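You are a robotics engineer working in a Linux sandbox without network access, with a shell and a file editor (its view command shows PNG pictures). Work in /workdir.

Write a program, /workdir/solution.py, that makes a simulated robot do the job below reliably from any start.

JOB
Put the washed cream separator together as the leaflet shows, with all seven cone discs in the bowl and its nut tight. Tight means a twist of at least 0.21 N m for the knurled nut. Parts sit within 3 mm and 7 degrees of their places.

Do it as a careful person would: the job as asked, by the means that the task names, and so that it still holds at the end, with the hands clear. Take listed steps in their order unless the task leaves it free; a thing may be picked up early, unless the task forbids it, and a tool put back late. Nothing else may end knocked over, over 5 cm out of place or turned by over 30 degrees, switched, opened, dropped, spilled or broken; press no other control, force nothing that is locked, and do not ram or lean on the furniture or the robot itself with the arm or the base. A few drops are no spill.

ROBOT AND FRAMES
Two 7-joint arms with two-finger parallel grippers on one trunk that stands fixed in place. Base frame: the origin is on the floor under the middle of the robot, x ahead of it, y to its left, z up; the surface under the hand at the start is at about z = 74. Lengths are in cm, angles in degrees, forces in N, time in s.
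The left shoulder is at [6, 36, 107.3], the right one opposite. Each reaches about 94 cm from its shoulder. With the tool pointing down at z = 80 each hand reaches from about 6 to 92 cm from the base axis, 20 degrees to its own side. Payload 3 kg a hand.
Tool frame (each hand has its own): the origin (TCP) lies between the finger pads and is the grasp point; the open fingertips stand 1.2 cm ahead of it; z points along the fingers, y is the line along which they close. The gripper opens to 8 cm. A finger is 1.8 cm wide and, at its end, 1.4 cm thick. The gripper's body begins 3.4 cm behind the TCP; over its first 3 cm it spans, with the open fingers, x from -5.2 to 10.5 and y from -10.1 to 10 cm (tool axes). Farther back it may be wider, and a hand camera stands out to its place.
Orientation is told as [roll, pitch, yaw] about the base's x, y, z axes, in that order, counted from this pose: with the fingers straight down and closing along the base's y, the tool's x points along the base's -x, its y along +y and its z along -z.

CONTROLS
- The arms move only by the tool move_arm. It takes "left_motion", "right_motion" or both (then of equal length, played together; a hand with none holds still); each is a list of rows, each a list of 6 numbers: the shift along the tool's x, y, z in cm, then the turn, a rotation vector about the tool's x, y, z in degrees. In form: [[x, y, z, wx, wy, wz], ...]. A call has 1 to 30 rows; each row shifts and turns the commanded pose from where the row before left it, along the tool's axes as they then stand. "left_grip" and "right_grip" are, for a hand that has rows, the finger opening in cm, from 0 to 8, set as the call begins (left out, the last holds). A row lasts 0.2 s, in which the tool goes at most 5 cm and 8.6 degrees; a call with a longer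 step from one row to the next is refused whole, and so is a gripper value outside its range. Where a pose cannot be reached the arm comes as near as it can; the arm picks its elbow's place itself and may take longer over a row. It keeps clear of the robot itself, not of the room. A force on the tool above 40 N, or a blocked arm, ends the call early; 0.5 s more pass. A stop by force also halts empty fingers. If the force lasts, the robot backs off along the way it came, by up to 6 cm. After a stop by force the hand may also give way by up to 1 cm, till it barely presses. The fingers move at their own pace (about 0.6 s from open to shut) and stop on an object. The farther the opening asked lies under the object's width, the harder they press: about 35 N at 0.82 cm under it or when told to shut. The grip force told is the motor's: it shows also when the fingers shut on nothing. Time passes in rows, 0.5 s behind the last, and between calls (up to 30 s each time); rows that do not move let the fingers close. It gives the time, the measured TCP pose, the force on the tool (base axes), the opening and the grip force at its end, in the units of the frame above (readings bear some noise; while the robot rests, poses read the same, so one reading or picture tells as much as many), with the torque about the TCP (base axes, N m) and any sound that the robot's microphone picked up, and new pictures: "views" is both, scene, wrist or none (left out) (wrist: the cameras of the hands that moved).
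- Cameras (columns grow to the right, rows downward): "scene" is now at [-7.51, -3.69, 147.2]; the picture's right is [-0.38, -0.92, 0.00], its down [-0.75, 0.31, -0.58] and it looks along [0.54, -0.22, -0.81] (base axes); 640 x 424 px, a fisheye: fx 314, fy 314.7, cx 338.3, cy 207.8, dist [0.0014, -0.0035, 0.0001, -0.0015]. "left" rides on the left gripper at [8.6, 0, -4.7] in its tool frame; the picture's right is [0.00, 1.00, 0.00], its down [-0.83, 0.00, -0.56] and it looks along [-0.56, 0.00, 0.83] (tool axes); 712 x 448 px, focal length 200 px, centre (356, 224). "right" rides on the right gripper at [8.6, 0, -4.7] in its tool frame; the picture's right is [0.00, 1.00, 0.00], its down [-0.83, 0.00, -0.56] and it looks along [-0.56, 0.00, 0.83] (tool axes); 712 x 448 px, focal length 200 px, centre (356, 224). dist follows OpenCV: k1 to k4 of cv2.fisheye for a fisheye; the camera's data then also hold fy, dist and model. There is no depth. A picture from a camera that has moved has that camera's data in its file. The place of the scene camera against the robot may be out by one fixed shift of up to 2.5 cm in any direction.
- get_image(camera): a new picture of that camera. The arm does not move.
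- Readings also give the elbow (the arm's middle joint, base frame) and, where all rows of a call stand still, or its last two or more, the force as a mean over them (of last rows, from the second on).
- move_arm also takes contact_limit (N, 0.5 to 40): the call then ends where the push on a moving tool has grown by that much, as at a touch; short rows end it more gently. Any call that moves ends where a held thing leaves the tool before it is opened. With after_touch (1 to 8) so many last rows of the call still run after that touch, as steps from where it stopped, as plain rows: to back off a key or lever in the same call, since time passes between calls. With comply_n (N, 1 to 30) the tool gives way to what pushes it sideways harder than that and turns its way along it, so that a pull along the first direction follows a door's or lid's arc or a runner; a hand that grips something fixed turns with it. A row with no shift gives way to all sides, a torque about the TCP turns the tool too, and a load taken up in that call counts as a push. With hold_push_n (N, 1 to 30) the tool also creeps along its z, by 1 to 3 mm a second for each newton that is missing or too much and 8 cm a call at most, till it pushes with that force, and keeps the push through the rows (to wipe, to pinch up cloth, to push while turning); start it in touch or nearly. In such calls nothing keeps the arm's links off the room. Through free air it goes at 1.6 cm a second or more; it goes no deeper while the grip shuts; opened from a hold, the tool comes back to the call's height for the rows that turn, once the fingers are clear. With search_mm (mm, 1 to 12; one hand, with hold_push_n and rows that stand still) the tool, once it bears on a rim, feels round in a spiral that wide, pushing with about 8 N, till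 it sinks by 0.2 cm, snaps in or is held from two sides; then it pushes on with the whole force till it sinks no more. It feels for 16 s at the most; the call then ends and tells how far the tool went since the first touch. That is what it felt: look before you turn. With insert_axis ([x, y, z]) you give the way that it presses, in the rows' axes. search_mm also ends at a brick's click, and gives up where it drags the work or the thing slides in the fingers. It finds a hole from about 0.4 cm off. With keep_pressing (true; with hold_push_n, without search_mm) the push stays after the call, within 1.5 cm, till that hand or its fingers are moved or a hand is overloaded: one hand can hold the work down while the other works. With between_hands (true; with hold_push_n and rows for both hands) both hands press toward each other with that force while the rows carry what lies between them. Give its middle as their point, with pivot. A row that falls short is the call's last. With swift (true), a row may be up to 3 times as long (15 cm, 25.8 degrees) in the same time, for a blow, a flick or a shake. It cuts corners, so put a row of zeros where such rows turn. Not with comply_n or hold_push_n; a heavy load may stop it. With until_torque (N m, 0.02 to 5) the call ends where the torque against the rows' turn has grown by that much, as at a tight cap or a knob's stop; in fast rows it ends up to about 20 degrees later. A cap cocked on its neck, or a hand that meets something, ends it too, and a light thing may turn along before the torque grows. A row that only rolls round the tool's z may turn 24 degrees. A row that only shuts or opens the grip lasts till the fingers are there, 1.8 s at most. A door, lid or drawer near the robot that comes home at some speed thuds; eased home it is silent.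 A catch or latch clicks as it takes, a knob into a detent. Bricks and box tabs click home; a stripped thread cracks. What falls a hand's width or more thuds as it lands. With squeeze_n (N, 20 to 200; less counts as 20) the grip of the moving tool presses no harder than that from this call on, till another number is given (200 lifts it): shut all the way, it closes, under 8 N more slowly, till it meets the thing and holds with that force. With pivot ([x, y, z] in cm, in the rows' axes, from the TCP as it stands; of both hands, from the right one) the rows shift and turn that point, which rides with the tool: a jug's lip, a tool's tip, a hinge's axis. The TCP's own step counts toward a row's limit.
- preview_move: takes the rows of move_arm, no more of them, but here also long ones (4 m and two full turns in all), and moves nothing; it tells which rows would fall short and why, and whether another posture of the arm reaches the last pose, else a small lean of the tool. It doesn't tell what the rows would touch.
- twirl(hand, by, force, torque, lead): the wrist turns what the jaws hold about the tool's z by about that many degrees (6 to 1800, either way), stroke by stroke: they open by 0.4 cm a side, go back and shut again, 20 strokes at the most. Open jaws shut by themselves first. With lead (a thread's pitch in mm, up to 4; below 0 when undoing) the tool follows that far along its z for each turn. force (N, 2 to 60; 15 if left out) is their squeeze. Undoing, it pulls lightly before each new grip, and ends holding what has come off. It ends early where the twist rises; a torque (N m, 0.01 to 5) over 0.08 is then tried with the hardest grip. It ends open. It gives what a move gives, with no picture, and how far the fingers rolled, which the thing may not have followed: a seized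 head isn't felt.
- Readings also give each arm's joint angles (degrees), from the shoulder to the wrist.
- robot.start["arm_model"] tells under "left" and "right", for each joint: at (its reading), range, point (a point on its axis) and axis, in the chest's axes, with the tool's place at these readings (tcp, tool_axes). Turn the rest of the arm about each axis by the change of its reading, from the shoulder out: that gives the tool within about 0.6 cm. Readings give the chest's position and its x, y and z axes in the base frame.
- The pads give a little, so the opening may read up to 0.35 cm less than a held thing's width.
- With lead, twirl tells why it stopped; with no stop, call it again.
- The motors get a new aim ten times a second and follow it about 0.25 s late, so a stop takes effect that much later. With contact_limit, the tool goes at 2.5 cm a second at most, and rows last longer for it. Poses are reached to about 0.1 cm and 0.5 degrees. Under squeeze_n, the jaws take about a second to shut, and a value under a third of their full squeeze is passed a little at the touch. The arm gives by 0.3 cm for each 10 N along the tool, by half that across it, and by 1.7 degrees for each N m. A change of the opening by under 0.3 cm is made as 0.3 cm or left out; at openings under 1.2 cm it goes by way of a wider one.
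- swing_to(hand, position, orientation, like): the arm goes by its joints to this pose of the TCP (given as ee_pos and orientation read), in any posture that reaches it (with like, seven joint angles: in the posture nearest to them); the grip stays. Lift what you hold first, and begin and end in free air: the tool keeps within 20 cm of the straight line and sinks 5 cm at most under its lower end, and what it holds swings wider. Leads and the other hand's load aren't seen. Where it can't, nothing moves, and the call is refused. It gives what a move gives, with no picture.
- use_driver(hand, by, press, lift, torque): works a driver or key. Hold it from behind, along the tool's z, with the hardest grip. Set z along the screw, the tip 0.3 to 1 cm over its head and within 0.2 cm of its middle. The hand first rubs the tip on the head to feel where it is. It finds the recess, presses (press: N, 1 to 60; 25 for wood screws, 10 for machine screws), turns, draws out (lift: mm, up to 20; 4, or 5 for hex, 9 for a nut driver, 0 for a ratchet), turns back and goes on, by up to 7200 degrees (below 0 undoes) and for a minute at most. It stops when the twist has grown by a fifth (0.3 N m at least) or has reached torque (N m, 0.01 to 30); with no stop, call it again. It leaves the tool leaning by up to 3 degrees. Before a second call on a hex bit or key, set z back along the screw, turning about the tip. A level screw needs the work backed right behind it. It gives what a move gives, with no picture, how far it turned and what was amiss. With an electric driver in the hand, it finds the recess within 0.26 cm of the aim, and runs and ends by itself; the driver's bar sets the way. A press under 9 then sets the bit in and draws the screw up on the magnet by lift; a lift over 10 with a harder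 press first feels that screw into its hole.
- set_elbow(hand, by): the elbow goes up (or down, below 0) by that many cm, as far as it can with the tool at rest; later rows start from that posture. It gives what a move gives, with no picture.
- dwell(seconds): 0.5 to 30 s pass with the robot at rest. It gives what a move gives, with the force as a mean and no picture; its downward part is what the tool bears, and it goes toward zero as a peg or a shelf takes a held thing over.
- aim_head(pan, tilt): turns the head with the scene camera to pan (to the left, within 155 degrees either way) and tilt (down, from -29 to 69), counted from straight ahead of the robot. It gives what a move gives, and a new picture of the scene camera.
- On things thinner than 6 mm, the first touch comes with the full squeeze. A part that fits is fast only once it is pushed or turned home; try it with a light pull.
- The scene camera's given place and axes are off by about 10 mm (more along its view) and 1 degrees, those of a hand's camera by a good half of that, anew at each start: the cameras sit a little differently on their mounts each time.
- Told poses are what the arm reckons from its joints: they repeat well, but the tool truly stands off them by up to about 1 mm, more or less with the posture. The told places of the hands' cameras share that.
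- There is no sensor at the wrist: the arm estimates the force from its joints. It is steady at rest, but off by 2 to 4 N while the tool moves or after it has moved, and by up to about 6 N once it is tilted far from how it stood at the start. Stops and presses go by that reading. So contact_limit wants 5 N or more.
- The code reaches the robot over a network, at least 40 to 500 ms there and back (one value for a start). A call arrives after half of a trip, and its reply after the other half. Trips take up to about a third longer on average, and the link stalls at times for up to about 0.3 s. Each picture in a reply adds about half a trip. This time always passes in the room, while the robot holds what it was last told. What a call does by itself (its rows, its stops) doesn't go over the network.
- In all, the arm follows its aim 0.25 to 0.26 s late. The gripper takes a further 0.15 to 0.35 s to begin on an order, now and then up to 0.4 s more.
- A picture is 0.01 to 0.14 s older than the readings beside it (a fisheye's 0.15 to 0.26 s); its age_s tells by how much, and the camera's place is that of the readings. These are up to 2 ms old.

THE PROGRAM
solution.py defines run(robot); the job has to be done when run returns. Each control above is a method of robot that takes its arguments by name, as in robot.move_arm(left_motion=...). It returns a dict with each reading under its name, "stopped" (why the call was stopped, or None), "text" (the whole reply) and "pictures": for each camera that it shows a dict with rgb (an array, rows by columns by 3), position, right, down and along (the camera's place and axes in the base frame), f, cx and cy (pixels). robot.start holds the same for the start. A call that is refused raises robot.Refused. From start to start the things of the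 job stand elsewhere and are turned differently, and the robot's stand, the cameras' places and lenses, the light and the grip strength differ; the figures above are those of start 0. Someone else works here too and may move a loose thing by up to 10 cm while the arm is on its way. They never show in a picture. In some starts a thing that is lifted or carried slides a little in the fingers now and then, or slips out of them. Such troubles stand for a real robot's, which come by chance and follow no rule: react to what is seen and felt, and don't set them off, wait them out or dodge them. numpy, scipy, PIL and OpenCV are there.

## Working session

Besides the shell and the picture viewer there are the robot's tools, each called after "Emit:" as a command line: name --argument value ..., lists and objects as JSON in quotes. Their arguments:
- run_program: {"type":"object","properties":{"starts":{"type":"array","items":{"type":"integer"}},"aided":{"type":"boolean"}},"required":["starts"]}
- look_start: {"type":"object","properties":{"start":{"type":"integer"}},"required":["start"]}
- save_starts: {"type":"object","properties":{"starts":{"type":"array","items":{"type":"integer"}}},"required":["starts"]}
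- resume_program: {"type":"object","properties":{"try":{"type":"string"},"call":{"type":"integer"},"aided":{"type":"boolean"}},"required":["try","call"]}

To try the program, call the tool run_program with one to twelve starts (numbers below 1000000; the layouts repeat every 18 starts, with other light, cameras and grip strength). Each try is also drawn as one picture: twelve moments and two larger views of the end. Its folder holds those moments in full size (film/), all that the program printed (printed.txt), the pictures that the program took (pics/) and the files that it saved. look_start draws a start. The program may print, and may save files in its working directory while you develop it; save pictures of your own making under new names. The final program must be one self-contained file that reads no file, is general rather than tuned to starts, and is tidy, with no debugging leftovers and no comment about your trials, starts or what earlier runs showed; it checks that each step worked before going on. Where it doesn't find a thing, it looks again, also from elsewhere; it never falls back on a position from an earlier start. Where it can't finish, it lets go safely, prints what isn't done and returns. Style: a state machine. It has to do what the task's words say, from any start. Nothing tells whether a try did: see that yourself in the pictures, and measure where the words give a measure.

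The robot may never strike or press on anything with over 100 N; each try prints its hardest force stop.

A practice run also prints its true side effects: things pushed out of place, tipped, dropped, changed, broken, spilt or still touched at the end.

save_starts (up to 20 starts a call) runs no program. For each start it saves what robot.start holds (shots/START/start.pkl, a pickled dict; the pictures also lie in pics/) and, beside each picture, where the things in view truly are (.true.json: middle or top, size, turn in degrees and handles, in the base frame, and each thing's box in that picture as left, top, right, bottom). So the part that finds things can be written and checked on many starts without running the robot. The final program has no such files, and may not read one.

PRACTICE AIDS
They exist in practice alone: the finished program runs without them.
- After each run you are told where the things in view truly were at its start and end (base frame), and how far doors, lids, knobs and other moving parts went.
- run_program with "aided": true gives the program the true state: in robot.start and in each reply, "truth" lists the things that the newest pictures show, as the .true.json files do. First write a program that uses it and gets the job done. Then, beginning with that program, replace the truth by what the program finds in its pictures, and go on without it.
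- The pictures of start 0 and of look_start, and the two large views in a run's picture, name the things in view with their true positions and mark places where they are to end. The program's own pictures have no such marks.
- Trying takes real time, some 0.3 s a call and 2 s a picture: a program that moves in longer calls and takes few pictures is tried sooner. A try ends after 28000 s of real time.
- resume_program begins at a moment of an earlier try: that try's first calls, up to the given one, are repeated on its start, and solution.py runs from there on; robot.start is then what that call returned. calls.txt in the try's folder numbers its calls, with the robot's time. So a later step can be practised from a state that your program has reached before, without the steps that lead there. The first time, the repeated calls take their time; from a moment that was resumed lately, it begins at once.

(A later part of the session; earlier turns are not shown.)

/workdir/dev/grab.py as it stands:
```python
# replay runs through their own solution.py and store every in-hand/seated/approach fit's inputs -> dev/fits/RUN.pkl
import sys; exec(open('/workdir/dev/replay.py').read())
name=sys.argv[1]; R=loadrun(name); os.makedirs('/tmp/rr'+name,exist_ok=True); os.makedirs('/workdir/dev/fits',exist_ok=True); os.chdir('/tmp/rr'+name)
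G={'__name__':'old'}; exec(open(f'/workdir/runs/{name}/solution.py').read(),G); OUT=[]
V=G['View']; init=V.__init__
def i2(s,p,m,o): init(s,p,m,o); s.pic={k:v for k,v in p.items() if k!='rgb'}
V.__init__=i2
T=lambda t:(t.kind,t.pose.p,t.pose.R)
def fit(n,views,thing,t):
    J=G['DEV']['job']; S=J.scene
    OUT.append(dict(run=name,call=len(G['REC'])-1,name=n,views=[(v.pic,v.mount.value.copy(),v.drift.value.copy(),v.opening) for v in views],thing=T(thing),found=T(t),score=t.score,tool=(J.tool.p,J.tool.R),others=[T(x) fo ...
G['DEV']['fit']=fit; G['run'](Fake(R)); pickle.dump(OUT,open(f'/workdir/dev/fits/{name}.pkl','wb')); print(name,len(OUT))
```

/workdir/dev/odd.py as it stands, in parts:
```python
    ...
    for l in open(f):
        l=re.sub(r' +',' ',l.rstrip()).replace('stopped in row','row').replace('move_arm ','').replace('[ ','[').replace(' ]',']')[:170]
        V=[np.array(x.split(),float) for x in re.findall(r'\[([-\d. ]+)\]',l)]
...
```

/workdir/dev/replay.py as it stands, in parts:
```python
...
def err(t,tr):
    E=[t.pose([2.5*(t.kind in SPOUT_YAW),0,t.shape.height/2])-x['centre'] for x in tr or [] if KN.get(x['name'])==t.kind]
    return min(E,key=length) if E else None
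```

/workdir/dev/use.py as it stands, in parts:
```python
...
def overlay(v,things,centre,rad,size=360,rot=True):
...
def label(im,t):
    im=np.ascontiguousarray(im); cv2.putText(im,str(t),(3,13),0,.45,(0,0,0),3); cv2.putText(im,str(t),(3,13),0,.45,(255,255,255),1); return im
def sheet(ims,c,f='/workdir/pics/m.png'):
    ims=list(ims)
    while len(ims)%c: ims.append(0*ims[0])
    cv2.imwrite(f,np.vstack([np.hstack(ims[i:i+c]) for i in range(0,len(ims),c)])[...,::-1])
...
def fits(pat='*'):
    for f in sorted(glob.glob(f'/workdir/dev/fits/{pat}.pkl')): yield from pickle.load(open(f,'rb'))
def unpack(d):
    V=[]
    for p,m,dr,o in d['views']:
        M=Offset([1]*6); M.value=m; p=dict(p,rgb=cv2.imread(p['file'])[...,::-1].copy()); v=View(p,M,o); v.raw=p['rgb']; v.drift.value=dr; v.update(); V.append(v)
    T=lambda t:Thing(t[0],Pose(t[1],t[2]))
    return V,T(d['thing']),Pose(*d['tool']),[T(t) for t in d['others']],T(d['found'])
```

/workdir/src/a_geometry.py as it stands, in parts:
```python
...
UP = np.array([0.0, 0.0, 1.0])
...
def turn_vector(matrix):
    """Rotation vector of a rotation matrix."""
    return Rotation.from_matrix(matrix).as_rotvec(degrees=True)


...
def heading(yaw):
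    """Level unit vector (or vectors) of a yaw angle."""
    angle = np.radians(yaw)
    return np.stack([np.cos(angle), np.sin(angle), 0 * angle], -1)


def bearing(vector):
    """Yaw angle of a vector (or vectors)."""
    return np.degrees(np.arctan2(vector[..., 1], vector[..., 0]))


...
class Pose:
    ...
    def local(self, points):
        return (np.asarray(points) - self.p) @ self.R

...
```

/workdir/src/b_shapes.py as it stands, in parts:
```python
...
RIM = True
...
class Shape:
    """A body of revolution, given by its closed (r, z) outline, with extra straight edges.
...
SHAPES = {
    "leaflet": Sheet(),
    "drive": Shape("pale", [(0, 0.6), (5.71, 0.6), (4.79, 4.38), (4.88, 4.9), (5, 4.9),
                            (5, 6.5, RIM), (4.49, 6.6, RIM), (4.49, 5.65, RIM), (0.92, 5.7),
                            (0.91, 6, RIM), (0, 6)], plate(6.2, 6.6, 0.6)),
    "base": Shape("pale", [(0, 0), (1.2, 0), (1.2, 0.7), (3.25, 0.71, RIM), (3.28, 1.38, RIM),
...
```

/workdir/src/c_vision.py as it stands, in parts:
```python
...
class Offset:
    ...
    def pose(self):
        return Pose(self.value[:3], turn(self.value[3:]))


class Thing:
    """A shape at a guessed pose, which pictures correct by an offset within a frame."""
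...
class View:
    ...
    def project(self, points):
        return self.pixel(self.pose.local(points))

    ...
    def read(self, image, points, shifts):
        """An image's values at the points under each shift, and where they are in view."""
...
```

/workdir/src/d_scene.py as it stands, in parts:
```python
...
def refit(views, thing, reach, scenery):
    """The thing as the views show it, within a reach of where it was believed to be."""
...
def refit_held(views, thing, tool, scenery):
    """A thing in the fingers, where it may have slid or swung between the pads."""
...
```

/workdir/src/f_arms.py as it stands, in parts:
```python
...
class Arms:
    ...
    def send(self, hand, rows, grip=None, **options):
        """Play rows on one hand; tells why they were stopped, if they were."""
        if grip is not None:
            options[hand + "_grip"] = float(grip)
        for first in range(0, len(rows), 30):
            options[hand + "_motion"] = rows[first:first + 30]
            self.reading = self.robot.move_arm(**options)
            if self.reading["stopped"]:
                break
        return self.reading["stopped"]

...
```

Emit:
run_program --starts '[13,15,14,9]' --aided true

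```text
start 13: the program ran to its end; ended at 347 s after 145 calls; force stops 2, the hardest at 42 N; side effects: none; picture: runs/020_start13/film.png
truly, at the start (base frame, cm): bowl base middle [69.0, -6.3, 78.6], turned -28.0 degrees; rubber ring middle [59.2, 6.0, 76.1], turned -91.0 degrees; cone disc middle [49.3, 19.4, 77.0], turned -89.0 degrees; cone disc middle [49.5, 12.2, 77.0], turned -89.0 degrees; cone disc middle [49.6, 5.0, 77.0], turned -89.0 degrees; cone disc middle [49.8, -2.2, 77.0], turned -89.0 degrees; cone disc middle [41.7, 19.2, 77.0], turned -89.0 degrees; cone disc middle [41.9, 12.0, 77.0], turned -89.0 degrees; cone disc middle [42.0, 4.8, 77.0], turned -89.0 degrees; necked disc middle [42.2, -2.4, 77.4], turned -89.0 degrees; bowl hood middle [68.2, 19.9, 77.0], turned -77.0 degrees; milk spout middle [58.4, -26.4, 76.8], turned 81.0 degrees; cream spout middle [39.1, -44.9, 76.2], turned -178.0 degrees; float chamber middle [42.4, -59.7, 75.7], turned 118.0 degrees; float middle [41.3, -28.0, 74.8], turned -143.0 degrees; milk vat middle [61.6, -63.5, 77.1], turned -179.0 degrees
truly, at the end (base frame, cm): bowl base middle [69.0, -6.3, 78.6], turned -28.0 degrees; rubber ring middle [59.2, 6.4, 76.9], turned -90.0 degrees; cone disc middle [49.3, 19.4, 77.0], turned -89.0 degrees; cone disc middle [49.5, 12.2, 77.0], turned -89.0 degrees; cone disc middle [49.6, 5.0, 77.0], turned -89.0 degrees; cone disc middle [49.8, -2.2, 77.0], turned -89.0 degrees; cone disc middle [41.7, 19.2, 77.0], turned -89.0 degrees; cone disc middle [41.9, 12.0, 77.0], turned -89.0 degrees; cone disc middle [42.0, 4.8, 77.0], turned -89.0 degrees; necked disc middle [42.2, -2.4, 77.4], turned -89.0 degrees; bowl hood middle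 [68.2, 19.9, 77.0], turned -77.0 degrees; milk spout middle [58.3, -26.4, 76.8], turned 82.0 degrees; cream spout middle [39.1, -44.9, 76.2], turned -178.0 degrees; float chamber middle [42.4, -59.7, 75.7], turned 118.0 degrees; float middle [41.3, -28.0, 74.8], turned -143.0 degrees; milk vat middle [59.4, 13.2, 79.0], turned -36.0 degrees
Stopped: the rubber ring is not to be found. Not done: bowl base, rubber ring, bowl hood, knurled nut.
MB 288 real 429 cpu 38 ['put_down -> carry #64 w 1.66', 'approach -> find #73 w 3.45', 'grasp -> choose #77 w 3.45', 'approach -> find #108 w 4.95']

start 15: the program ran to its end; ended at 2062 s after 681 calls; force stops 2, the hardest at 40 N; side effects: none; picture: runs/020_start15/film.png
truly, at the start (base frame, cm): bowl base middle [66.3, -2.8, 78.6], turned 75.0 degrees; rubber ring middle [58.9, 7.4, 76.1], turned -90.0 degrees; cone disc middle [41.5, 23.2, 77.0], turned -70.0 degrees; cone disc middle [43.9, 16.5, 77.0], turned -70.0 degrees; cone disc middle [46.4, 9.7, 77.0], turned -70.0 degrees; cone disc middle [48.8, 2.9, 77.0], turned -70.0 degrees; cone disc middle [34.3, 20.7, 77.0], turned -70.0 degrees; cone disc middle [36.8, 13.9, 77.0], turned -70.0 degrees; cone disc middle [39.2, 7.1, 77.0], turned -70.0 degrees; necked disc middle [41.6, 0.3, 77.4], turned -70.0 degrees; bowl hood middle [76.5, 21.4, 77.0], turned 67.0 degrees; milk spout middle [55.6, -40.8, 76.8], turned -165.0 degrees; cream spout middle [39.1, -37.6, 76.2], turned -86.0 degrees; float chamber middle [40.4, -62.3, 75.7], turned 76.0 degrees; float middle [35.4, -9.0, 74.8], turned 130.0 degrees; milk vat middle [64.1, -61.8, 77.1], turned -22.0 degrees
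truly, at the end (base frame, cm): bowl base middle [51.0, -17.0, 84.6], turned 86.0 degrees; rubber ring middle [51.0, -17.1, 81.6], turned -113.0 degrees; cone disc middle [41.5, 23.2, 77.0], turned -70.0 degrees; cone disc middle [43.9, 16.5, 77.0], turned -70.0 degrees; cone disc middle [46.4, 9.7, 77.0], turned -70.0 degrees; cone disc middle [48.8, 2.9, 77.0], turned -70.0 degrees; cone disc middle [34.3, 20.7, 77.0], turned -70.0 degrees; cone disc middle [36.8, 13.9, 77.0], turned -70.0 degrees; cone disc middle [39.2, 7.1, 77.0], turned -70.0 degrees; necked disc middle [41.6, 0.3, 77.4], turned -70.0 degrees; bowl hood middle [51.0, -16.9, 84.9], turned 20.0 degrees; milk spout middle [55.6, -40.8, 76.8], turned -165.0 degrees; cream spout middle [39.1, -37.6, 76.2], turned -86.0 degrees; float chamber middle [40.4, -62.3, 75.7], turned 76.0 degrees; float middle [35.4, -9.0, 74.8], turned 130.0 degrees; milk vat middle [61.0, 18.5, 78.3], turned 103.0 degrees
The separator is put together and its nut is tight.
MB 281 real 2959 cpu 69 ['put_down -> carry #64 w 1.66', 'approach -> find #73 w 3.48', 'grasp -> choose #77 w 3.48', 'tighten -> find #202 w 4.22', 'find -> judge #220 w 7.99', 'judge -> tighten #220 w 7.99', 'tighten -> find #248 w 4.22', 'find -> judge #266 w 7.99', 'judge -> tighten #266 w 7.99', 'tighten -> find #296 w 4.22', 'find -> judge #314 w 7.99', 'judge -> tighten #314 w 7.99', 'tighten -> find #342 w 4.22', 'find -> judge #360 w 7.99', 'judge -> tighten #360 w 7.99', 'tighten -> find #388 w 4.22', 'find -> judge #406 w 7.99', 'judge -> tighten #406 w 7.99', 'tighten -> find #434 w 4.22', 'find -> judge #452 w 7.99', 'judge -> tighten #452 w 7.99', 'tighten -> find #480 w 4.22', 'find -> judge #498 w 7.99', 'judge -> tighten #498 w 7.99', 'tighten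 -> find #526 w 4.22', 'find -> judge #544 w 7.99', 'judge -> tighten #544 w 7.99', 'tighten -> find #572 w 4.22', 'find -> judge #590 w 7.99', 'judge -> tighten #590 w 7.99', 'tighten -> find #618 w 4.22', 'find -> judge #636 w 7.99', 'judge -> tighten #636 w 7.99']

start 14: the program ran to its end; ended at 1913 s after 410 calls; force stops 0; side effects: none; picture: runs/020_start14/film.png
truly, at the start (base frame, cm): bowl base middle [78.0, 28.1, 78.6], turned -117.0 degrees; rubber ring middle [64.0, 10.7, 76.1], turned -90.0 degrees; cone disc middle [54.6, 19.9, 77.0], turned -96.0 degrees; cone disc middle [53.8, 12.7, 77.0], turned -96.0 degrees; cone disc middle [53.0, 5.6, 77.0], turned -96.0 degrees; cone disc middle [52.2, -1.6, 77.0], turned -96.0 degrees; cone disc middle [47.0, 20.7, 77.0], turned -96.0 degrees; cone disc middle [46.2, 13.6, 77.0], turned -96.0 degrees; cone disc middle [45.5, 6.4, 77.0], turned -96.0 degrees; necked disc middle [44.7, -0.8, 77.4], turned -96.0 degrees; bowl hood middle [72.9, 12.4, 77.0], turned 87.0 degrees; milk spout middle [68.2, -24.5, 76.8], turned 6.0 degrees; cream spout middle [45.8, -24.4, 76.2], turned 2.0 degrees; float chamber middle [42.8, -42.7, 75.7], turned 89.0 degrees; float middle [44.5, -13.8, 74.8], turned 163.0 degrees; milk vat middle [77.8, -44.3, 77.1], turned -80.0 degrees
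truly, at the end (base frame, cm): bowl base middle [56.0, -12.0, 84.6], turned 176.0 degrees; rubber ring middle [56.0, -12.0, 81.6], turned -115.0 degrees; cone disc middle [54.6, 19.9, 77.0], turned -96.0 degrees; cone disc middle [53.8, 12.7, 77.0], turned -96.0 degrees; cone disc middle [53.0, 5.6, 77.0], turned -96.0 degrees; cone disc middle [52.2, -1.6, 77.0], turned -96.0 degrees; cone disc middle [47.0, 20.7, 77.0], turned -96.0 degrees; cone disc middle [46.2, 13.6, 77.0], turned -96.0 degrees; cone disc middle [45.5, 6.4, 77.0], turned -96.0 degrees; necked disc middle [44.7, -0.8, 77.4], turned -96.0 degrees; bowl hood middle [56.0, -12.0, 84.9], turned 58.0 degrees; milk spout middle [68.2, -24.5, 76.8], turned 6.0 degrees; cream spout middle [45.8, -24.4, 76.2], turned 2.0 degrees; float chamber middle [42.8, -42.7, 75.7], turned 89.0 degrees; float middle [44.5, -13.8, 74.8], turned 163.0 degrees; milk vat middle [77.0, -45.2, 77.1], turned -81.0 degrees
The separator is put together and its nut is tight.
MB 281 real 2867 cpu 53 ['put_down -> carry #63 w 1.65', 'approach -> find #72 w 3.46', 'grasp -> choose #77 w 3.40', 'tighten -> find #213 w 4.21', 'find -> judge #231 w 7.99', 'judge -> tighten #231 w 7.99', 'tighten -> find #259 w 4.21', 'find -> judge #277 w 7.99', 'judge -> tighten #277 w 7.99', 'tighten -> find #305 w 4.21', 'find -> judge #323 w 7.99', 'judge -> tighten #323 w 7.99', 'tighten -> find #351 w 4.24', 'find -> judge #369 w 7.99', 'judge -> tighten #369 w 7.99']

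start 9: the program ran to its end; ended at 1805 s after 429 calls; force stops 0; side effects: none; picture: runs/020_start9/film.png
truly, at the start (base frame, cm): bowl base middle [81.3, -21.2, 78.6], turned -37.0 degrees; rubber ring middle [80.3, -1.8, 76.1], turned -55.0 degrees; cone disc middle [56.2, 23.3, 77.0], turned -79.0 degrees; cone disc middle [57.6, 16.2, 77.0], turned -79.0 degrees; cone disc middle [58.9, 9.1, 77.0], turned -79.0 degrees; cone disc middle [60.3, 2.1, 77.0], turned -79.0 degrees; cone disc middle [48.7, 21.8, 77.0], turned -79.0 degrees; cone disc middle [50.1, 14.7, 77.0], turned -79.0 degrees; cone disc middle [51.5, 7.7, 77.0], turned -79.0 degrees; necked disc middle [52.8, 0.6, 77.4], turned -79.0 degrees; bowl hood middle [83.1, 22.2, 77.0], turned 96.0 degrees; milk spout middle [69.4, -36.1, 76.8], turned 91.0 degrees; cream spout middle [52.8, -34.5, 76.2], turned -48.0 degrees; float chamber middle [61.8, -58.8, 75.7], turned -145.0 degrees; float middle [57.2, -13.8, 74.8], turned 5.0 degrees; milk vat middle [85.7, -45.7, 77.1], turned -16.0 degrees
truly, at the end (base frame, cm): bowl base middle [66.0, -17.0, 84.6], turned -4.0 degrees; rubber ring middle [65.9, -17.0, 81.6], turned 5.0 degrees; cone disc middle [56.2, 23.3, 77.0], turned -79.0 degrees; cone disc middle [57.6, 16.2, 77.0], turned -79.0 degrees; cone disc middle [58.9, 9.1, 77.0], turned -79.0 degrees; cone disc middle [60.3, 2.1, 77.0], turned -79.0 degrees; cone disc middle [48.7, 21.8, 77.0], turned -79.0 degrees; cone disc middle [50.1, 14.7, 77.0], turned -79.0 degrees; cone disc middle [51.5, 7.7, 77.0], turned -79.0 degrees; necked disc middle [52.8, 0.6, 77.4], turned -79.0 degrees; bowl hood middle [66.0, -16.9, 84.9], turned 34.0 degrees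; milk spout middle [69.4, -36.1, 76.8], turned 91.0 degrees; cream spout middle [52.8, -34.5, 76.2], turned -48.0 degrees; float chamber middle [61.8, -58.8, 75.7], turned -145.0 degrees; float middle [57.2, -13.8, 74.8], turned 5.0 degrees; milk vat middle [85.8, -45.6, 77.1], turned -19.0 degrees
The separator is put together and its nut is tight.
MB 281 real 2652 cpu 54 ['put_down -> carry #63 w 1.68', 'approach -> find #72 w 3.48', 'grasp -> choose #77 w 3.40', 'tighten -> find #198 w 4.22', 'find -> judge #216 w 8.00', 'judge -> tighten #216 w 8.00', 'tighten -> find #244 w 4.21', 'find -> judge #262 w 8.00', 'judge -> tighten #262 w 8.00', 'tighten -> find #290 w 4.22', 'find -> judge #308 w 8.00', 'judge -> tighten #308 w 8.00', 'tighten -> find #336 w 4.15', 'find -> judge #354 w 7.95', 'judge -> tighten #354 w 7.95', 'tighten -> find #382 w 4.18', 'find -> judge #400 w 7.97', 'judge -> tighten #400 w 7.97']
```

```bash
cd /workdir; f(){ sed -E 's/ +/ /g; s/move_arm //; s/stopped in row/row/' | cut -c1-${1:-190}; }; sed -n '2,/STEP/p' runs/020_start14/log.txt | grep -v "refit vat" | f 230; for s in 13 15 9; do echo == $s; sed -n '2,/STEP/p' runs/020_start$s/log.txt | grep -E "GRIP|touch |measured|anyhow|search|felt" | f 200; done
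```

```text
GRIP 0 right 8.00
 #33 refit stopper score 0.53 d [-0.06 -0.11 -0. ] rot [0. 0. 0.] 
 #38 refit_held stopper score 0.55 d [-0.1 -0.04 0.24] rot [ 0.1 -1.8 -0. ] 
 #40 refit_held stopper score 0.57 d [-0. 0.01 0.01] rot [ 0. -0.4 -0. ] 
 #43 [ 77.44 -44.23 83.68] w 1.65 row 7 (right hand): TOUCH 
 #44 [ 77.41 -44.34 83.36] w 1.65 None {'the right tool went since the first touch': [-0.05, -0.09, -0.34]}
 touch 1.43 after [-0.22 -0.02 1.13] F [0.9, 2.4, 7.9] t 17.20
 #45 refit_held stopper score 0.50 d [ 0.61 0.01 -0.16] rot [ 0.3 11.8 -0.1] 
 measured [-1.61 0.17 1.31] 11.76
 #46 [ 77.32 -44.37 83.34] w 1.65 row 3 (right hand): TOUCH 
 #47 refit_held stopper score 0.58 d [-0.02 -0. -0.07] rot [-0.1 2.2 0. ] 
 #50 [ 77.17 -44.19 83.52] w 1.65 row 6 (right hand): TOUCH 
 #51 [ 77.33 -44.13 82.92] w 1.65 None {'the right tool went since the first touch': [0.09, 0.08, -0.58]}
 touch 1.41 after [0.25 0.33 0.82] F [0.1, 2.9, 7.8] t 17.30
 #52 refit_held stopper score 0.43 d [ 1.02 0.01 -0.51] rot [ 0. 20.5 -0. ] 
 measured [-2.2 0.63 1.18] 20.32
 #54 refit_held stopper score 0.46 d [ 0.01 -0.02 -0.05] rot [ 0.1 1. -0.1] 
 #57 [ 77.3 -44.6 81.91] w 1.65 row 13 (right hand): TOUCH 
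 #58 [ 77.44 -44.49 81.79] w 1.65 None {'the right tool went since the first touch': [0.1, 0.11, -0.12]}
 touch -0.12 after [ 0.4 -0.06 -0.24] F [-1.2, 1.3, 11.0] t 17.30
 #59 refit_held stopper score 0.02 d [-0.04 0.02 -0.02] rot [-0. 0.1 0. ] 
 measured [ 0.4 -0.06 -0.24] 0.67
 #61 refit_held stopper score 0.46 d [ 0.01 -0. -0.07] rot [ 0.1 1.5 -0.1] 
 !! put_down -> carry #63 w 1.65
 #64 refit_held stopper score 0.53 d [ 0.16 0.09 -0.08] rot [-0.3 2.1 0.3] 
 #66 [64.15 17.27 83.35] w 1.65 row 11 (right hand): TOUCH 
 foot 1.22 xy [0.03 0.02]
GRIP 1 right 8.00
 #71 refit stopper score 0.06 d [-0.48 -0.68 -0. ] rot [0. 0. 0.] 
 !! approach -> find #72 w 3.46
 !! grasp -> choose #77 w 3.40
 #78 refit_held stopper score 0.00 d [-0.01 0.03 -0. ] rot [-0.2 -0.1 0. ] 
 #80 refit_held stopper score 0.01 d [ 0.02 -0.03 0.02] rot [ 0.2 -1.2 -0. ] 
 #84 [ 77.76 -44.96 76.88] w 3.40 None {'the right tool went since the first touch': [0.07, -0.09, -0.49]}
 touch -0.40 after [-0.31 -0.04 -2.58] F [-5.2, 1.5, 14.3] t 18.60
 #85 refit_held stopper score 0.00 d [-0. -0. 0.] rot [-0. -0. 0.] 
 measured [-0.31 -0.04 -2.58] 1.41
 #87 refit_held stopper score 0.01 d [ 0.02 -0. 0.01] rot [-0.1 -0.8 0. ] 
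 #91 [ 78.03 -44.28 76.92] w 3.40 None {'the right tool went since the first touch': [-0.08, -0.19, -0.04]}
 touch -0.36 after [-0.06 0.12 -2.53] F [-0.9, 2.0, 10.0] t 18.50
 #92 refit_held stopper score 0.00 d [ 0. 0. -0.] rot [ 0. -0. 0.] 
 measured [-0.06 0.12 -2.53] 0.50
 #94 refit_held stopper score 0.00 d [ 0.04 -0.05 0.02] rot [ 0.4 -0.4 -0.1] 
 #98 [ 78. -44.73 76.91] w 3.40 None {'the right tool went since the first touch': [0.14, 0.01, -0.01]}
 touch -0.32 after [ 0.37 -0.11 -2.55] F [-3.0, 3.0, 13.1] t 18.40
 #99 refit_held stopper score 0.00 d [0. 0. 0.] rot [-0. 0. -0.] 
 measured [ 0.37 -0.11 -2.55] 0.36
STEP 0 base try 1 #104 t 284 real 381 left across [77.95 28.07 74. ] -7/0 -45/0 cost 0.80 
== 13
GRIP 0 right 0.00
 touch 1.49 after [-0.23 0.18 0.74] F [-0.7, 0.5, 8.0] t 17.20
 measured [-0.74 0.59 0.79] 5.64
 touch 0.79 after [0.19 0.17 0.52] F [0.1, -1.6, 6.6] t 17.20
 measured [-0.44 0.56 0.56] 5.80
 touch 0.56 after [ 0.27 -0.27 0.4 ] F [-0.6, 2.9, 7.1] t 17.20
 measured [-0.16 0.01 0.44] 4.05
GRIP 1 right 0.00
 touch -0.52 after [-0.15 0.76 -6.52] F [-0.8, 1.6, -0.3] t 13.00
 measured [-0.15 0.76 -6.52] 0.92
 touch -0.45 after [-0.2 1.05 -6.52] F [-2.1, -0.9, 5.9] t 16.10
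 measured [-0.2 1.05 -6.52] 0.42
 touch -0.50 after [ 0.2 0.3 -6.53] F [-1.1, 0.9, -2.0] t 9.90
 measured [ 0.2 0.3 -6.53] 1.09
== 15
GRIP 0 right 0.00
 touch 1.43 after [ 0.32 -0.02 0.59] F [-2.8, 0.9, 8.9] t 17.20
 measured [-0.78 0.47 0.74] 10.61
 touch 0.81 after [0.12 0.21 0.54] F [-1.6, 0.4, 5.9] t 17.30
 measured [-0.55 0.54 0.61] 6.29
 touch 0.68 after [ 0.33 -0.33 0.45] F [0.8, 1.7, 6.3] t 17.30
 measured [ 0.03 -0.24 0.48] 2.50
GRIP 1 right 0.00
 touch -0.46 after [-0.15 0.17 -6.26] F [0.7, -0.2, 1.9] t 7.30
 measured [-0.15 0.17 -6.26] 0.07
 touch -0.37 after [ 0.21 0.3 -6.3 ] F [0.3, 0.9, 0.5] t 7.40
 measured [ 0.21 0.3 -6.3 ] 0.19
 touch -0.51 after [-0.1 0.84 -6.25] F [3.1, 1.4, 7.0] t 11.20
 measured [-0.1 0.84 -6.25] 0.27
== 9
GRIP 0 right 16.00
 touch 1.41 after [ 0.16 -0.19 0.37] F [0.1, 2.4, 0.6] t 14.80
 measured [-1.86 0.05 0.93] 19.31
 touch 1.40 after [0.39 0.3 0.58] F [1.1, 1.6, -0.3] t 13.90
 measured [-1.84 0.56 1.18] 25.26
 touch 0.08 after [ 0.3 -0.05 -0.01] F [-1.4, 2.3, 8.2] t 17.40
 measured [ 0.3 -0.05 -0.01] 0.49
GRIP 1 right 16.00
 touch -0.41 after [-0.21 -0.23 -2.18] F [2.1, 1.9, 7.4] t 18.50
 measured [-0.21 -0.23 -2.18] 0.28
 touch -0.41 after [ 0.11 0.26 -2.21] F [-0.9, 1.0, 7.1] t 18.30
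 measured [ 0.11 0.26 -2.21] 0.32
 touch -0.43 after [ 0.33 -0.17 -2.16] F [1.1, 1.8, 8.0] t 18.30
 measured [ 0.33 -0.17 -2.16] 0.19
```

```bash
cd /workdir; f(){ sed -E 's/ +/ /g; s/move_arm //; s/stopped in row/row/' | cut -c1-${1:-190}; }; sed -n '/STEP 3/,$p' runs/020_start14/log.txt | head -28 | f; for s in 14 15 9; do echo == $s; grep -A2 "^tq" runs/020_start$s/log.txt | f 130 | grep -v '^tq'; done
```

```text
STEP 3 nut try 1 #168 t 391 real 502 left across [36.17 -1.38 73.99] -22/8 -8/8 cost 3.07 
 #169 refit nut score 0.63 d [-0.02 0.04 0. ] rot [-0. -0. -0.] 
 #174 refit_held nut score 0.52 d [ 0. -0.08 -0.02] rot [ 0.1 -0.7 0. ] 
 #176 [ 56.05 -12.03 90.41] w 2.67 row 8 (left hand): TOUCH 
 foot 0.05 xy [-0.02 -0. ]
 #179 refit_seated nut score 0.54 d [-0.02 0.01 0.08] rot [-0.6 -1.6 -0. ] 
 #185 twirl [ 56.01 -12.06 89.49] w 4.13 None {'fingers rolled': 850.0, 'strokes': 7}
 #187 twirl [ 55.98 -12.06 89.54] w 4.13 None {'fingers rolled': 850.0, 'strokes': 6}
 #189 twirl [ 56.01 -12.02 89.6 ] w 4.13 None {'fingers rolled': 850.0, 'strokes': 6}
 twist 0.24 [(0.19, 22.0), (0.2, 22.0), (0.29, -7.4), (0.05, -7.9)]
 #197 twirl [ 55.99 -12. 89.81] w 4.21 None {'fingers rolled': 850.0, 'strokes': 6}
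 #202 [ 55.85 -12.03 89.52] w 2.62 row 19 (right hand): the torque grew by the amount asked 
 twist 0.04 [(0.02, 22.5), (0.04, 22.5), (-0.15, 6.2), (-0.19, 6.2)]
 #205 twirl [ 55.96 -12.13 89.8 ] w 4.10 None {'fingers rolled': 850.0, 'strokes': 6}
 #210 [ 55.89 -12.01 89.51] w 2.62 row 18 (right hand): the torque grew by the amount asked 
 twist 0.12 [(-0.04, 22.4), (-0.02, 22.5), (0.16, 6.4), (0.04, 6.4)]
 !! tighten -> find #213 w 4.21
 #230 anyhow nut 3 at [ 55.92 -12.05 89.43] -> [ 55.95 -12.09 88.62] tilt 3 score 0.68 
 !! find -> judge #231 w 7.99
 !! judge -> tighten #231 w 7.99
 #235 twirl [ 56.01 -12.04 89.88] w 4.21 the twist at the wrist rose to the torque asked for {'fingers rolled': 408.0, 'strokes': 5}
 #240 [ 55.91 -12.06 89.57] w 2.62 row 19 (right hand): the torque grew by the amount asked 
 twist 0.17 [(0.0, 22.3), (0.0, 22.3), (0.1, 5.5), (-0.07, 5.5)]
 #243 twirl [ 55.99 -12.05 89.81] w 4.08 None {'fingers rolled': 800.0, 'strokes': 5}
 #248 [ 55.88 -12.04 89.51] w 2.62 row 16 (right hand): the torque grew by the amount asked 
 twist 0.09 [(0.1, 22.4), (-0.08, 22.4), (0.17, 7.9), (0.08, 7.9)]
 #251 twirl [ 55.97 -12.09 89.81] w 4.10 None {'fingers rolled': 850.0, 'strokes': 7}
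 #256 [ 55.89 -12.03 89.56] w 2.62 row 20 (right hand): the torque grew by the amount asked 
== 14
 #394 [ 55.91 -12.02 89.54] w 2.62 row 25 (right hand): the torque grew by the amount asked 
 twist 0.12 [(-0.12, 22.8), (-0.09, 22.7), (0.03, 0.0), (-0.09, 0.0)]
 twist 0.27 [(-0.07, 22.4), (-0.09, 22.3), (0.3, -7.0), (0.03, -7.5)]
 twist 0.23 [(0.02, 22.6), (0.07, 22.5), (0.27, -7.1), (0.04, -7.6)]
 twist 0.36 [(-0.17, 22.5), (-0.15, 22.3), (0.31, -7.0), (-0.05, -7.6)]
 #409 refit_seated nut score 0.66 d [-0.01 0.02 0.06] rot [-0.8 -0.8 0. ] 
== 15
 #665 [ 51.06 -16.99 89.56] w 2.59 row 18 (right hand): the torque grew by the amount asked 
 twist 0.12 [(-0.28, 22.3), (-0.26, 22.3), (-0.01, 6.1), (-0.13, 6.1)]
 twist 0.36 [(-0.16, 22.3), (-0.16, 22.2), (0.19, -6.9), (-0.17, -7.9)]
 twist 0.33 [(-0.12, 22.6), (-0.13, 22.5), (0.1, -6.8), (-0.23, -7.3)]
 twist 0.43 [(-0.13, 22.3), (-0.13, 22.2), (0.25, -6.9), (-0.18, -7.9)]
 #680 refit_seated nut score 0.60 d [-0.02 -0. 0.05] rot [ 0. -1.3 0. ] 
== 9
 twist 0.28 [(-0.1, 15.2), (0.06, 15.0), (0.24, -14.2), (-0.04, -14.7)]
 twist 0.29 [(-0.12, 14.8), (-0.09, 14.7), (0.17, -14.5), (-0.12, -14.9)]
 twist 0.34 [(-0.2, 14.7), (-0.17, 14.6), (0.21, -14.7), (-0.13, -15.1)]
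 twist 0.28 [(-0.14, 15.2), (-0.15, 15.0), (0.14, -14.4), (-0.14, -14.9)]
 #428 refit_seated nut score 0.52 d [-0.01 0.01 0.02] rot [ 0.1 -1.1 -0. ] 
```

```bash
cd /workdir && export OMP_NUM_THREADS=1; cat > /tmp/a.py <<'E'
exec(open('/workdir/dev/replay.py').read())
SHAPES['outlet']=Shape('pale',[(1,1.1),(1,2.26,RIM),(.6,2.27,RIM),(.6,1.1)]); ims=[]; cnt={}
for d in fits():
    if d['name']=='refit_held' and d['thing'][0]=='stopper':
        V,t,tool,oth,f=unpack(d); vat=[o for o in oth if o.kind=='vat'][0]
        if not 93.8<t.pose.p[2]<95.6: continue
        cnt[d['run']]=cnt.get(d['run'],0)+1
        if cnt[d['run']]>2: continue
        n=refit_held(V[:1],t,tool,oth); o=refit(V[:1],Thing('outlet',vat.pose),.3,[n])
        print(d['run'],'tip new-old',(n.pose.p-f.pose.p)@tool.R,'outlet-goal',((o.pose.p-vat.pose.p)@tool.R)[:2],'%.2f'%o.score,'true-goal',(-err(vat,d['truth'])@tool.R)[:2],'base axes corr',(o.pose.p-vat.pose.p-n.pose.p+f.pose.p)[:2])
        if cnt[d['run']]==1: ims.append(label(overlay(V[0],[n,o],t.pose.p-.4*UP,2,300),d['run']))
sheet(ims,4)
E
python3 /tmp/a.py; grep -A14 "STEP 17" runs/019_start6/log.txt | cut -c1-120;  grep -A8 "STEP 17" runs/018_start8/log.txt | cut -c1-120
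```

```text
018_start1 tip new-old [0.02 0.   0.  ] outlet-goal [-0.06  0.  ] 0.52 true-goal [0.04 0.  ] base axes corr [ 0.06 -0.05]
018_start1 tip new-old [ 0.01  0.01 -0.  ] outlet-goal [-0.06  0.01] 0.56 true-goal [0.04 0.  ] base axes corr [ 0.06 -0.04]
018_start11 tip new-old [-0.01  0.   -0.  ] outlet-goal [-0.08  0.01] 0.62 true-goal [0.07 0.09] base axes corr [ 0.06 -0.03]
018_start13 tip new-old [0.03 0.01 0.  ] outlet-goal [-0.08 -0.  ] 0.23 true-goal [-0.01 -0.03] base axes corr [0.1  0.03]
018_start8 tip new-old [ 0.    0.01 -0.  ] outlet-goal [-0.07  0.01] 0.52 true-goal [-0.02  0.01] base axes corr [ 0.06 -0.04]
018_start8 tip new-old [ 0.05  0.01 -0.01] outlet-goal [-0.08  0.  ] 0.59 true-goal [-0.02  0.01] base axes corr [ 0.12 -0.07]
019_start16 tip new-old [-0.1   0.01  0.  ] outlet-goal [-0.07 -0.  ] 0.54 true-goal [ 0.08 -0.07] base axes corr [-0.03  0.01]
019_start3 tip new-old [-0.01  0.   -0.  ] outlet-goal [-0.06  0.02] 0.57 true-goal [0.03 0.09] base axes corr [ 0.06 -0.02]
019_start4 tip new-old [ 0.03  0.   -0.  ] outlet-goal [-0.08 -0.01] 0.68 true-goal [ 0.05 -0.08] base axes corr [ 0.08 -0.08]
019_start4 tip new-old [-0.05  0.    0.19] outlet-goal [-0.07 -0.  ] 0.60 true-goal [ 0.05 -0.08] base axes corr [-0.01  0.  ]
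019_start6 tip new-old [ 0.07 -0.   -0.01] outlet-goal [-0.06 -0.03] 0.48 true-goal [ 0.01 -0.09] base axes corr [ 0.1  -0.08]
019_start6 tip new-old [ 0.2   0.01 -0.03] outlet-goal [-0.06 -0.03] 0.59 true-goal [ 0.09 -0.14] base axes corr [ 0.21 -0.16]
STEP 17 stopper try 1 #306 t 902 real 2385 left across [81.24 35.46 75.08] -0/8 -30/8 cost 1.58 
  #307 refit stopper score 0.60 d [-0.26  0.22  0.  ] rot [ 0.  0. -0.] 
  #312 refit_held stopper score 0.55 d [-0.08  0.08 -0.  ] rot [-0.2 -1.4  0. ] 
  #315 refit_held stopper score 0.50 d [-0.09 -0.02 -0.01] rot [-0.  -0.9  0. ] 
  #317 move_arm [ 70.95   2.99 100.68] w 1.67 stopped in row 6 (left hand): TOUCH 
  #318 move_arm [ 71.19   2.75 100.63] w 1.69 stopped in row 18 (left hand): TOUCH 
  #320 refit_held stopper score 0.45 d [ 0.1   0.03 -0.04] rot [-0.3  2.2  0. ] 
  #322 move_arm [ 70.9    2.85 100.64] w 1.68 stopped in row 6 (left hand): TOUCH 
  #324 refit_held stopper score 0.49 d [-0.29 -0.08 -1.33] rot [ 0.4 11.4 -0.1] 
  #326 refit_held stopper score 0.51 d [ 0.01 -0.08  0.  ] rot [ 0.5 -0.6 -0.1] 
  #328 move_arm [70.65  3.27 99.34] w 1.75 stopped in row 5 (left hand): TOUCH 
  !! lower -> lost #331 w 0.89
  !! lost -> find #332 w 7.96
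STEP 17 stopper try 1 #324 t 974 real 2730 left across [79.18 29.23 75.09] -7/8 -30/8 cost 2.34 
  #325 refit stopper score 0.50 d [-0.15  0.27 -0.  ] rot [-0.  0.  0.] 
  #330 refit_held stopper score 0.56 d [ 0.06  0.01 -0.1 ] rot [ 0.7 -3.  -0.1] 
  #333 refit_held stopper score 0.50 d [-0.05 -0.01 -0.02] rot [ 0.2 -0.2 -0. ] 
  #335 move_arm [ 71.38  -2.06 100.71] w 1.65 stopped in row 6 (left hand): TOUCH 
  #337 refit_held stopper score 0.53 d [0.04 0.02 0.02] rot [-0.1 -0.2  0. ] 
  #339 move_arm [ 71.34  -2.14 100.71] w 1.65 stopped in row 5 (left hand): TOUCH 
  #344 refit_held stopper score 0.45 d [-0.03 -0.03  0.  ] rot [ 0.1 -0.  -0. ] 
  #346 move_arm [ 71.41  -2.22 100.71] w 1.65 stopped in row 5 (left hand): TOUCH 
```

View /workdir/pics/m.png

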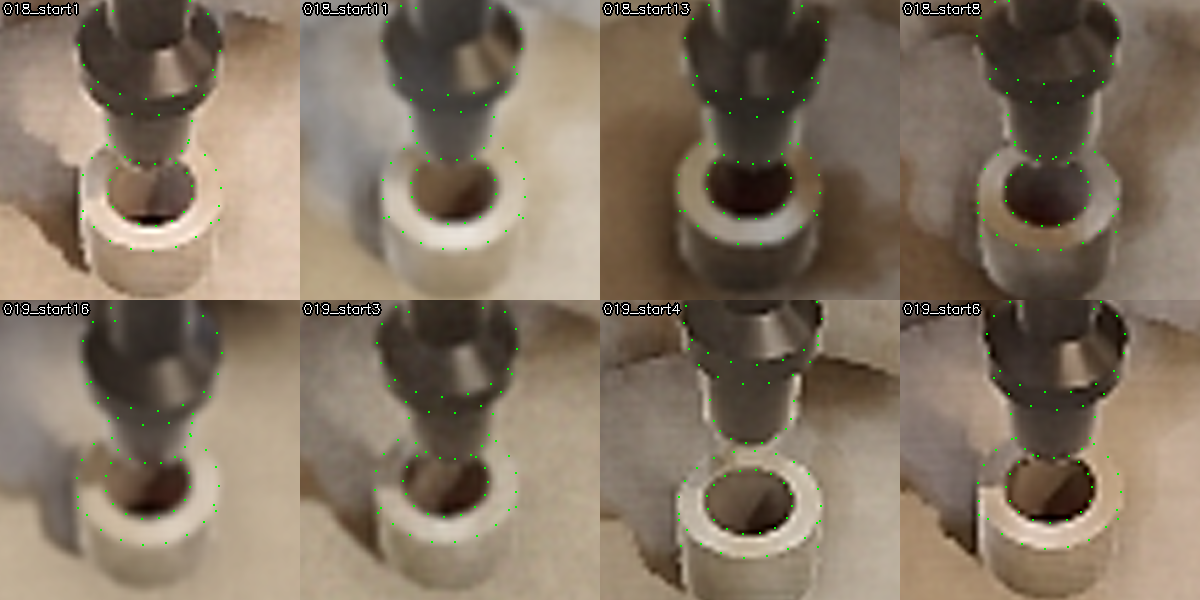

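```bash
cd /workdir && export OMP_NUM_THREADS=1; ls runs | grep -E '^020' | xargs -P 2 -n 1 timeout 100 python3 dev/grab.py >/dev/null 2>&1; cat > /tmp/a.py <<'E'
exec(open('/workdir/dev/replay.py').read())
D=[]; seen=set()
for d in fits():
    if d['name']=='refit_held' and d['thing'][0]=='stopper' and d['run'] not in seen:
        seen.add(d['run']); V,t,tool,oth,f=unpack(d); D.append((V[0],t,tool,oth))
def report():
    E=[]
    for v,t,tool,oth in D:
        n=refit_held([v],Thing('stopper',t.pose),tool,oth); E.append([*((n.pose.p-t.pose.p)@tool.R),(turn_vector(n.pose.R@t.pose.R.T)@tool.R)[1],n.score])
    print(len(E),np.mean(E,0),np.std(E,0)); print(np.array(E)[:,0])
report()
# mean section picture in the part's frame (front surface radius 0.6)
ims=[]
for r in (.42,.55,.83):
    acc=0
    for v,t,tool,oth in D:
        e=t.pose.local(v.pose.p); b=bearing(e); z=np.arange(8.4,-.8,-.0125); y=np.arange(-1.3,1.3,.0125); x=np.sqrt(np.maximum(r*r-y*y,0))
        P=(x[:,None]*heading(b)+y[:,None]*heading(b+90))[None]+z[:,None,None]*UP
        acc=acc+cv2.remap(v.raw,v.project(t.pose(P)).astype(np.float32),None,cv2.INTER_CUBIC).astype(float)
    im=(255*(acc/len(D)/255)**.6).astype(np.uint8)
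    for k in range(0,17): im[int((8.4-k/2)/.0125),:20 if k%2 else 50]=(0,255,0)
    ims.append(im)
sheet(ims,3)
E
python3 /tmp/a.py
```

```text
12 [-0.16  0.01  0.02 -1.27  0.59] [0.07 0.06 0.07 0.34 0.04]
[-0.12 -0.16 -0.13 -0.13 -0.14 -0.28 -0.28 -0.16 -0.07 -0.22 -0.06 -0.21]
```

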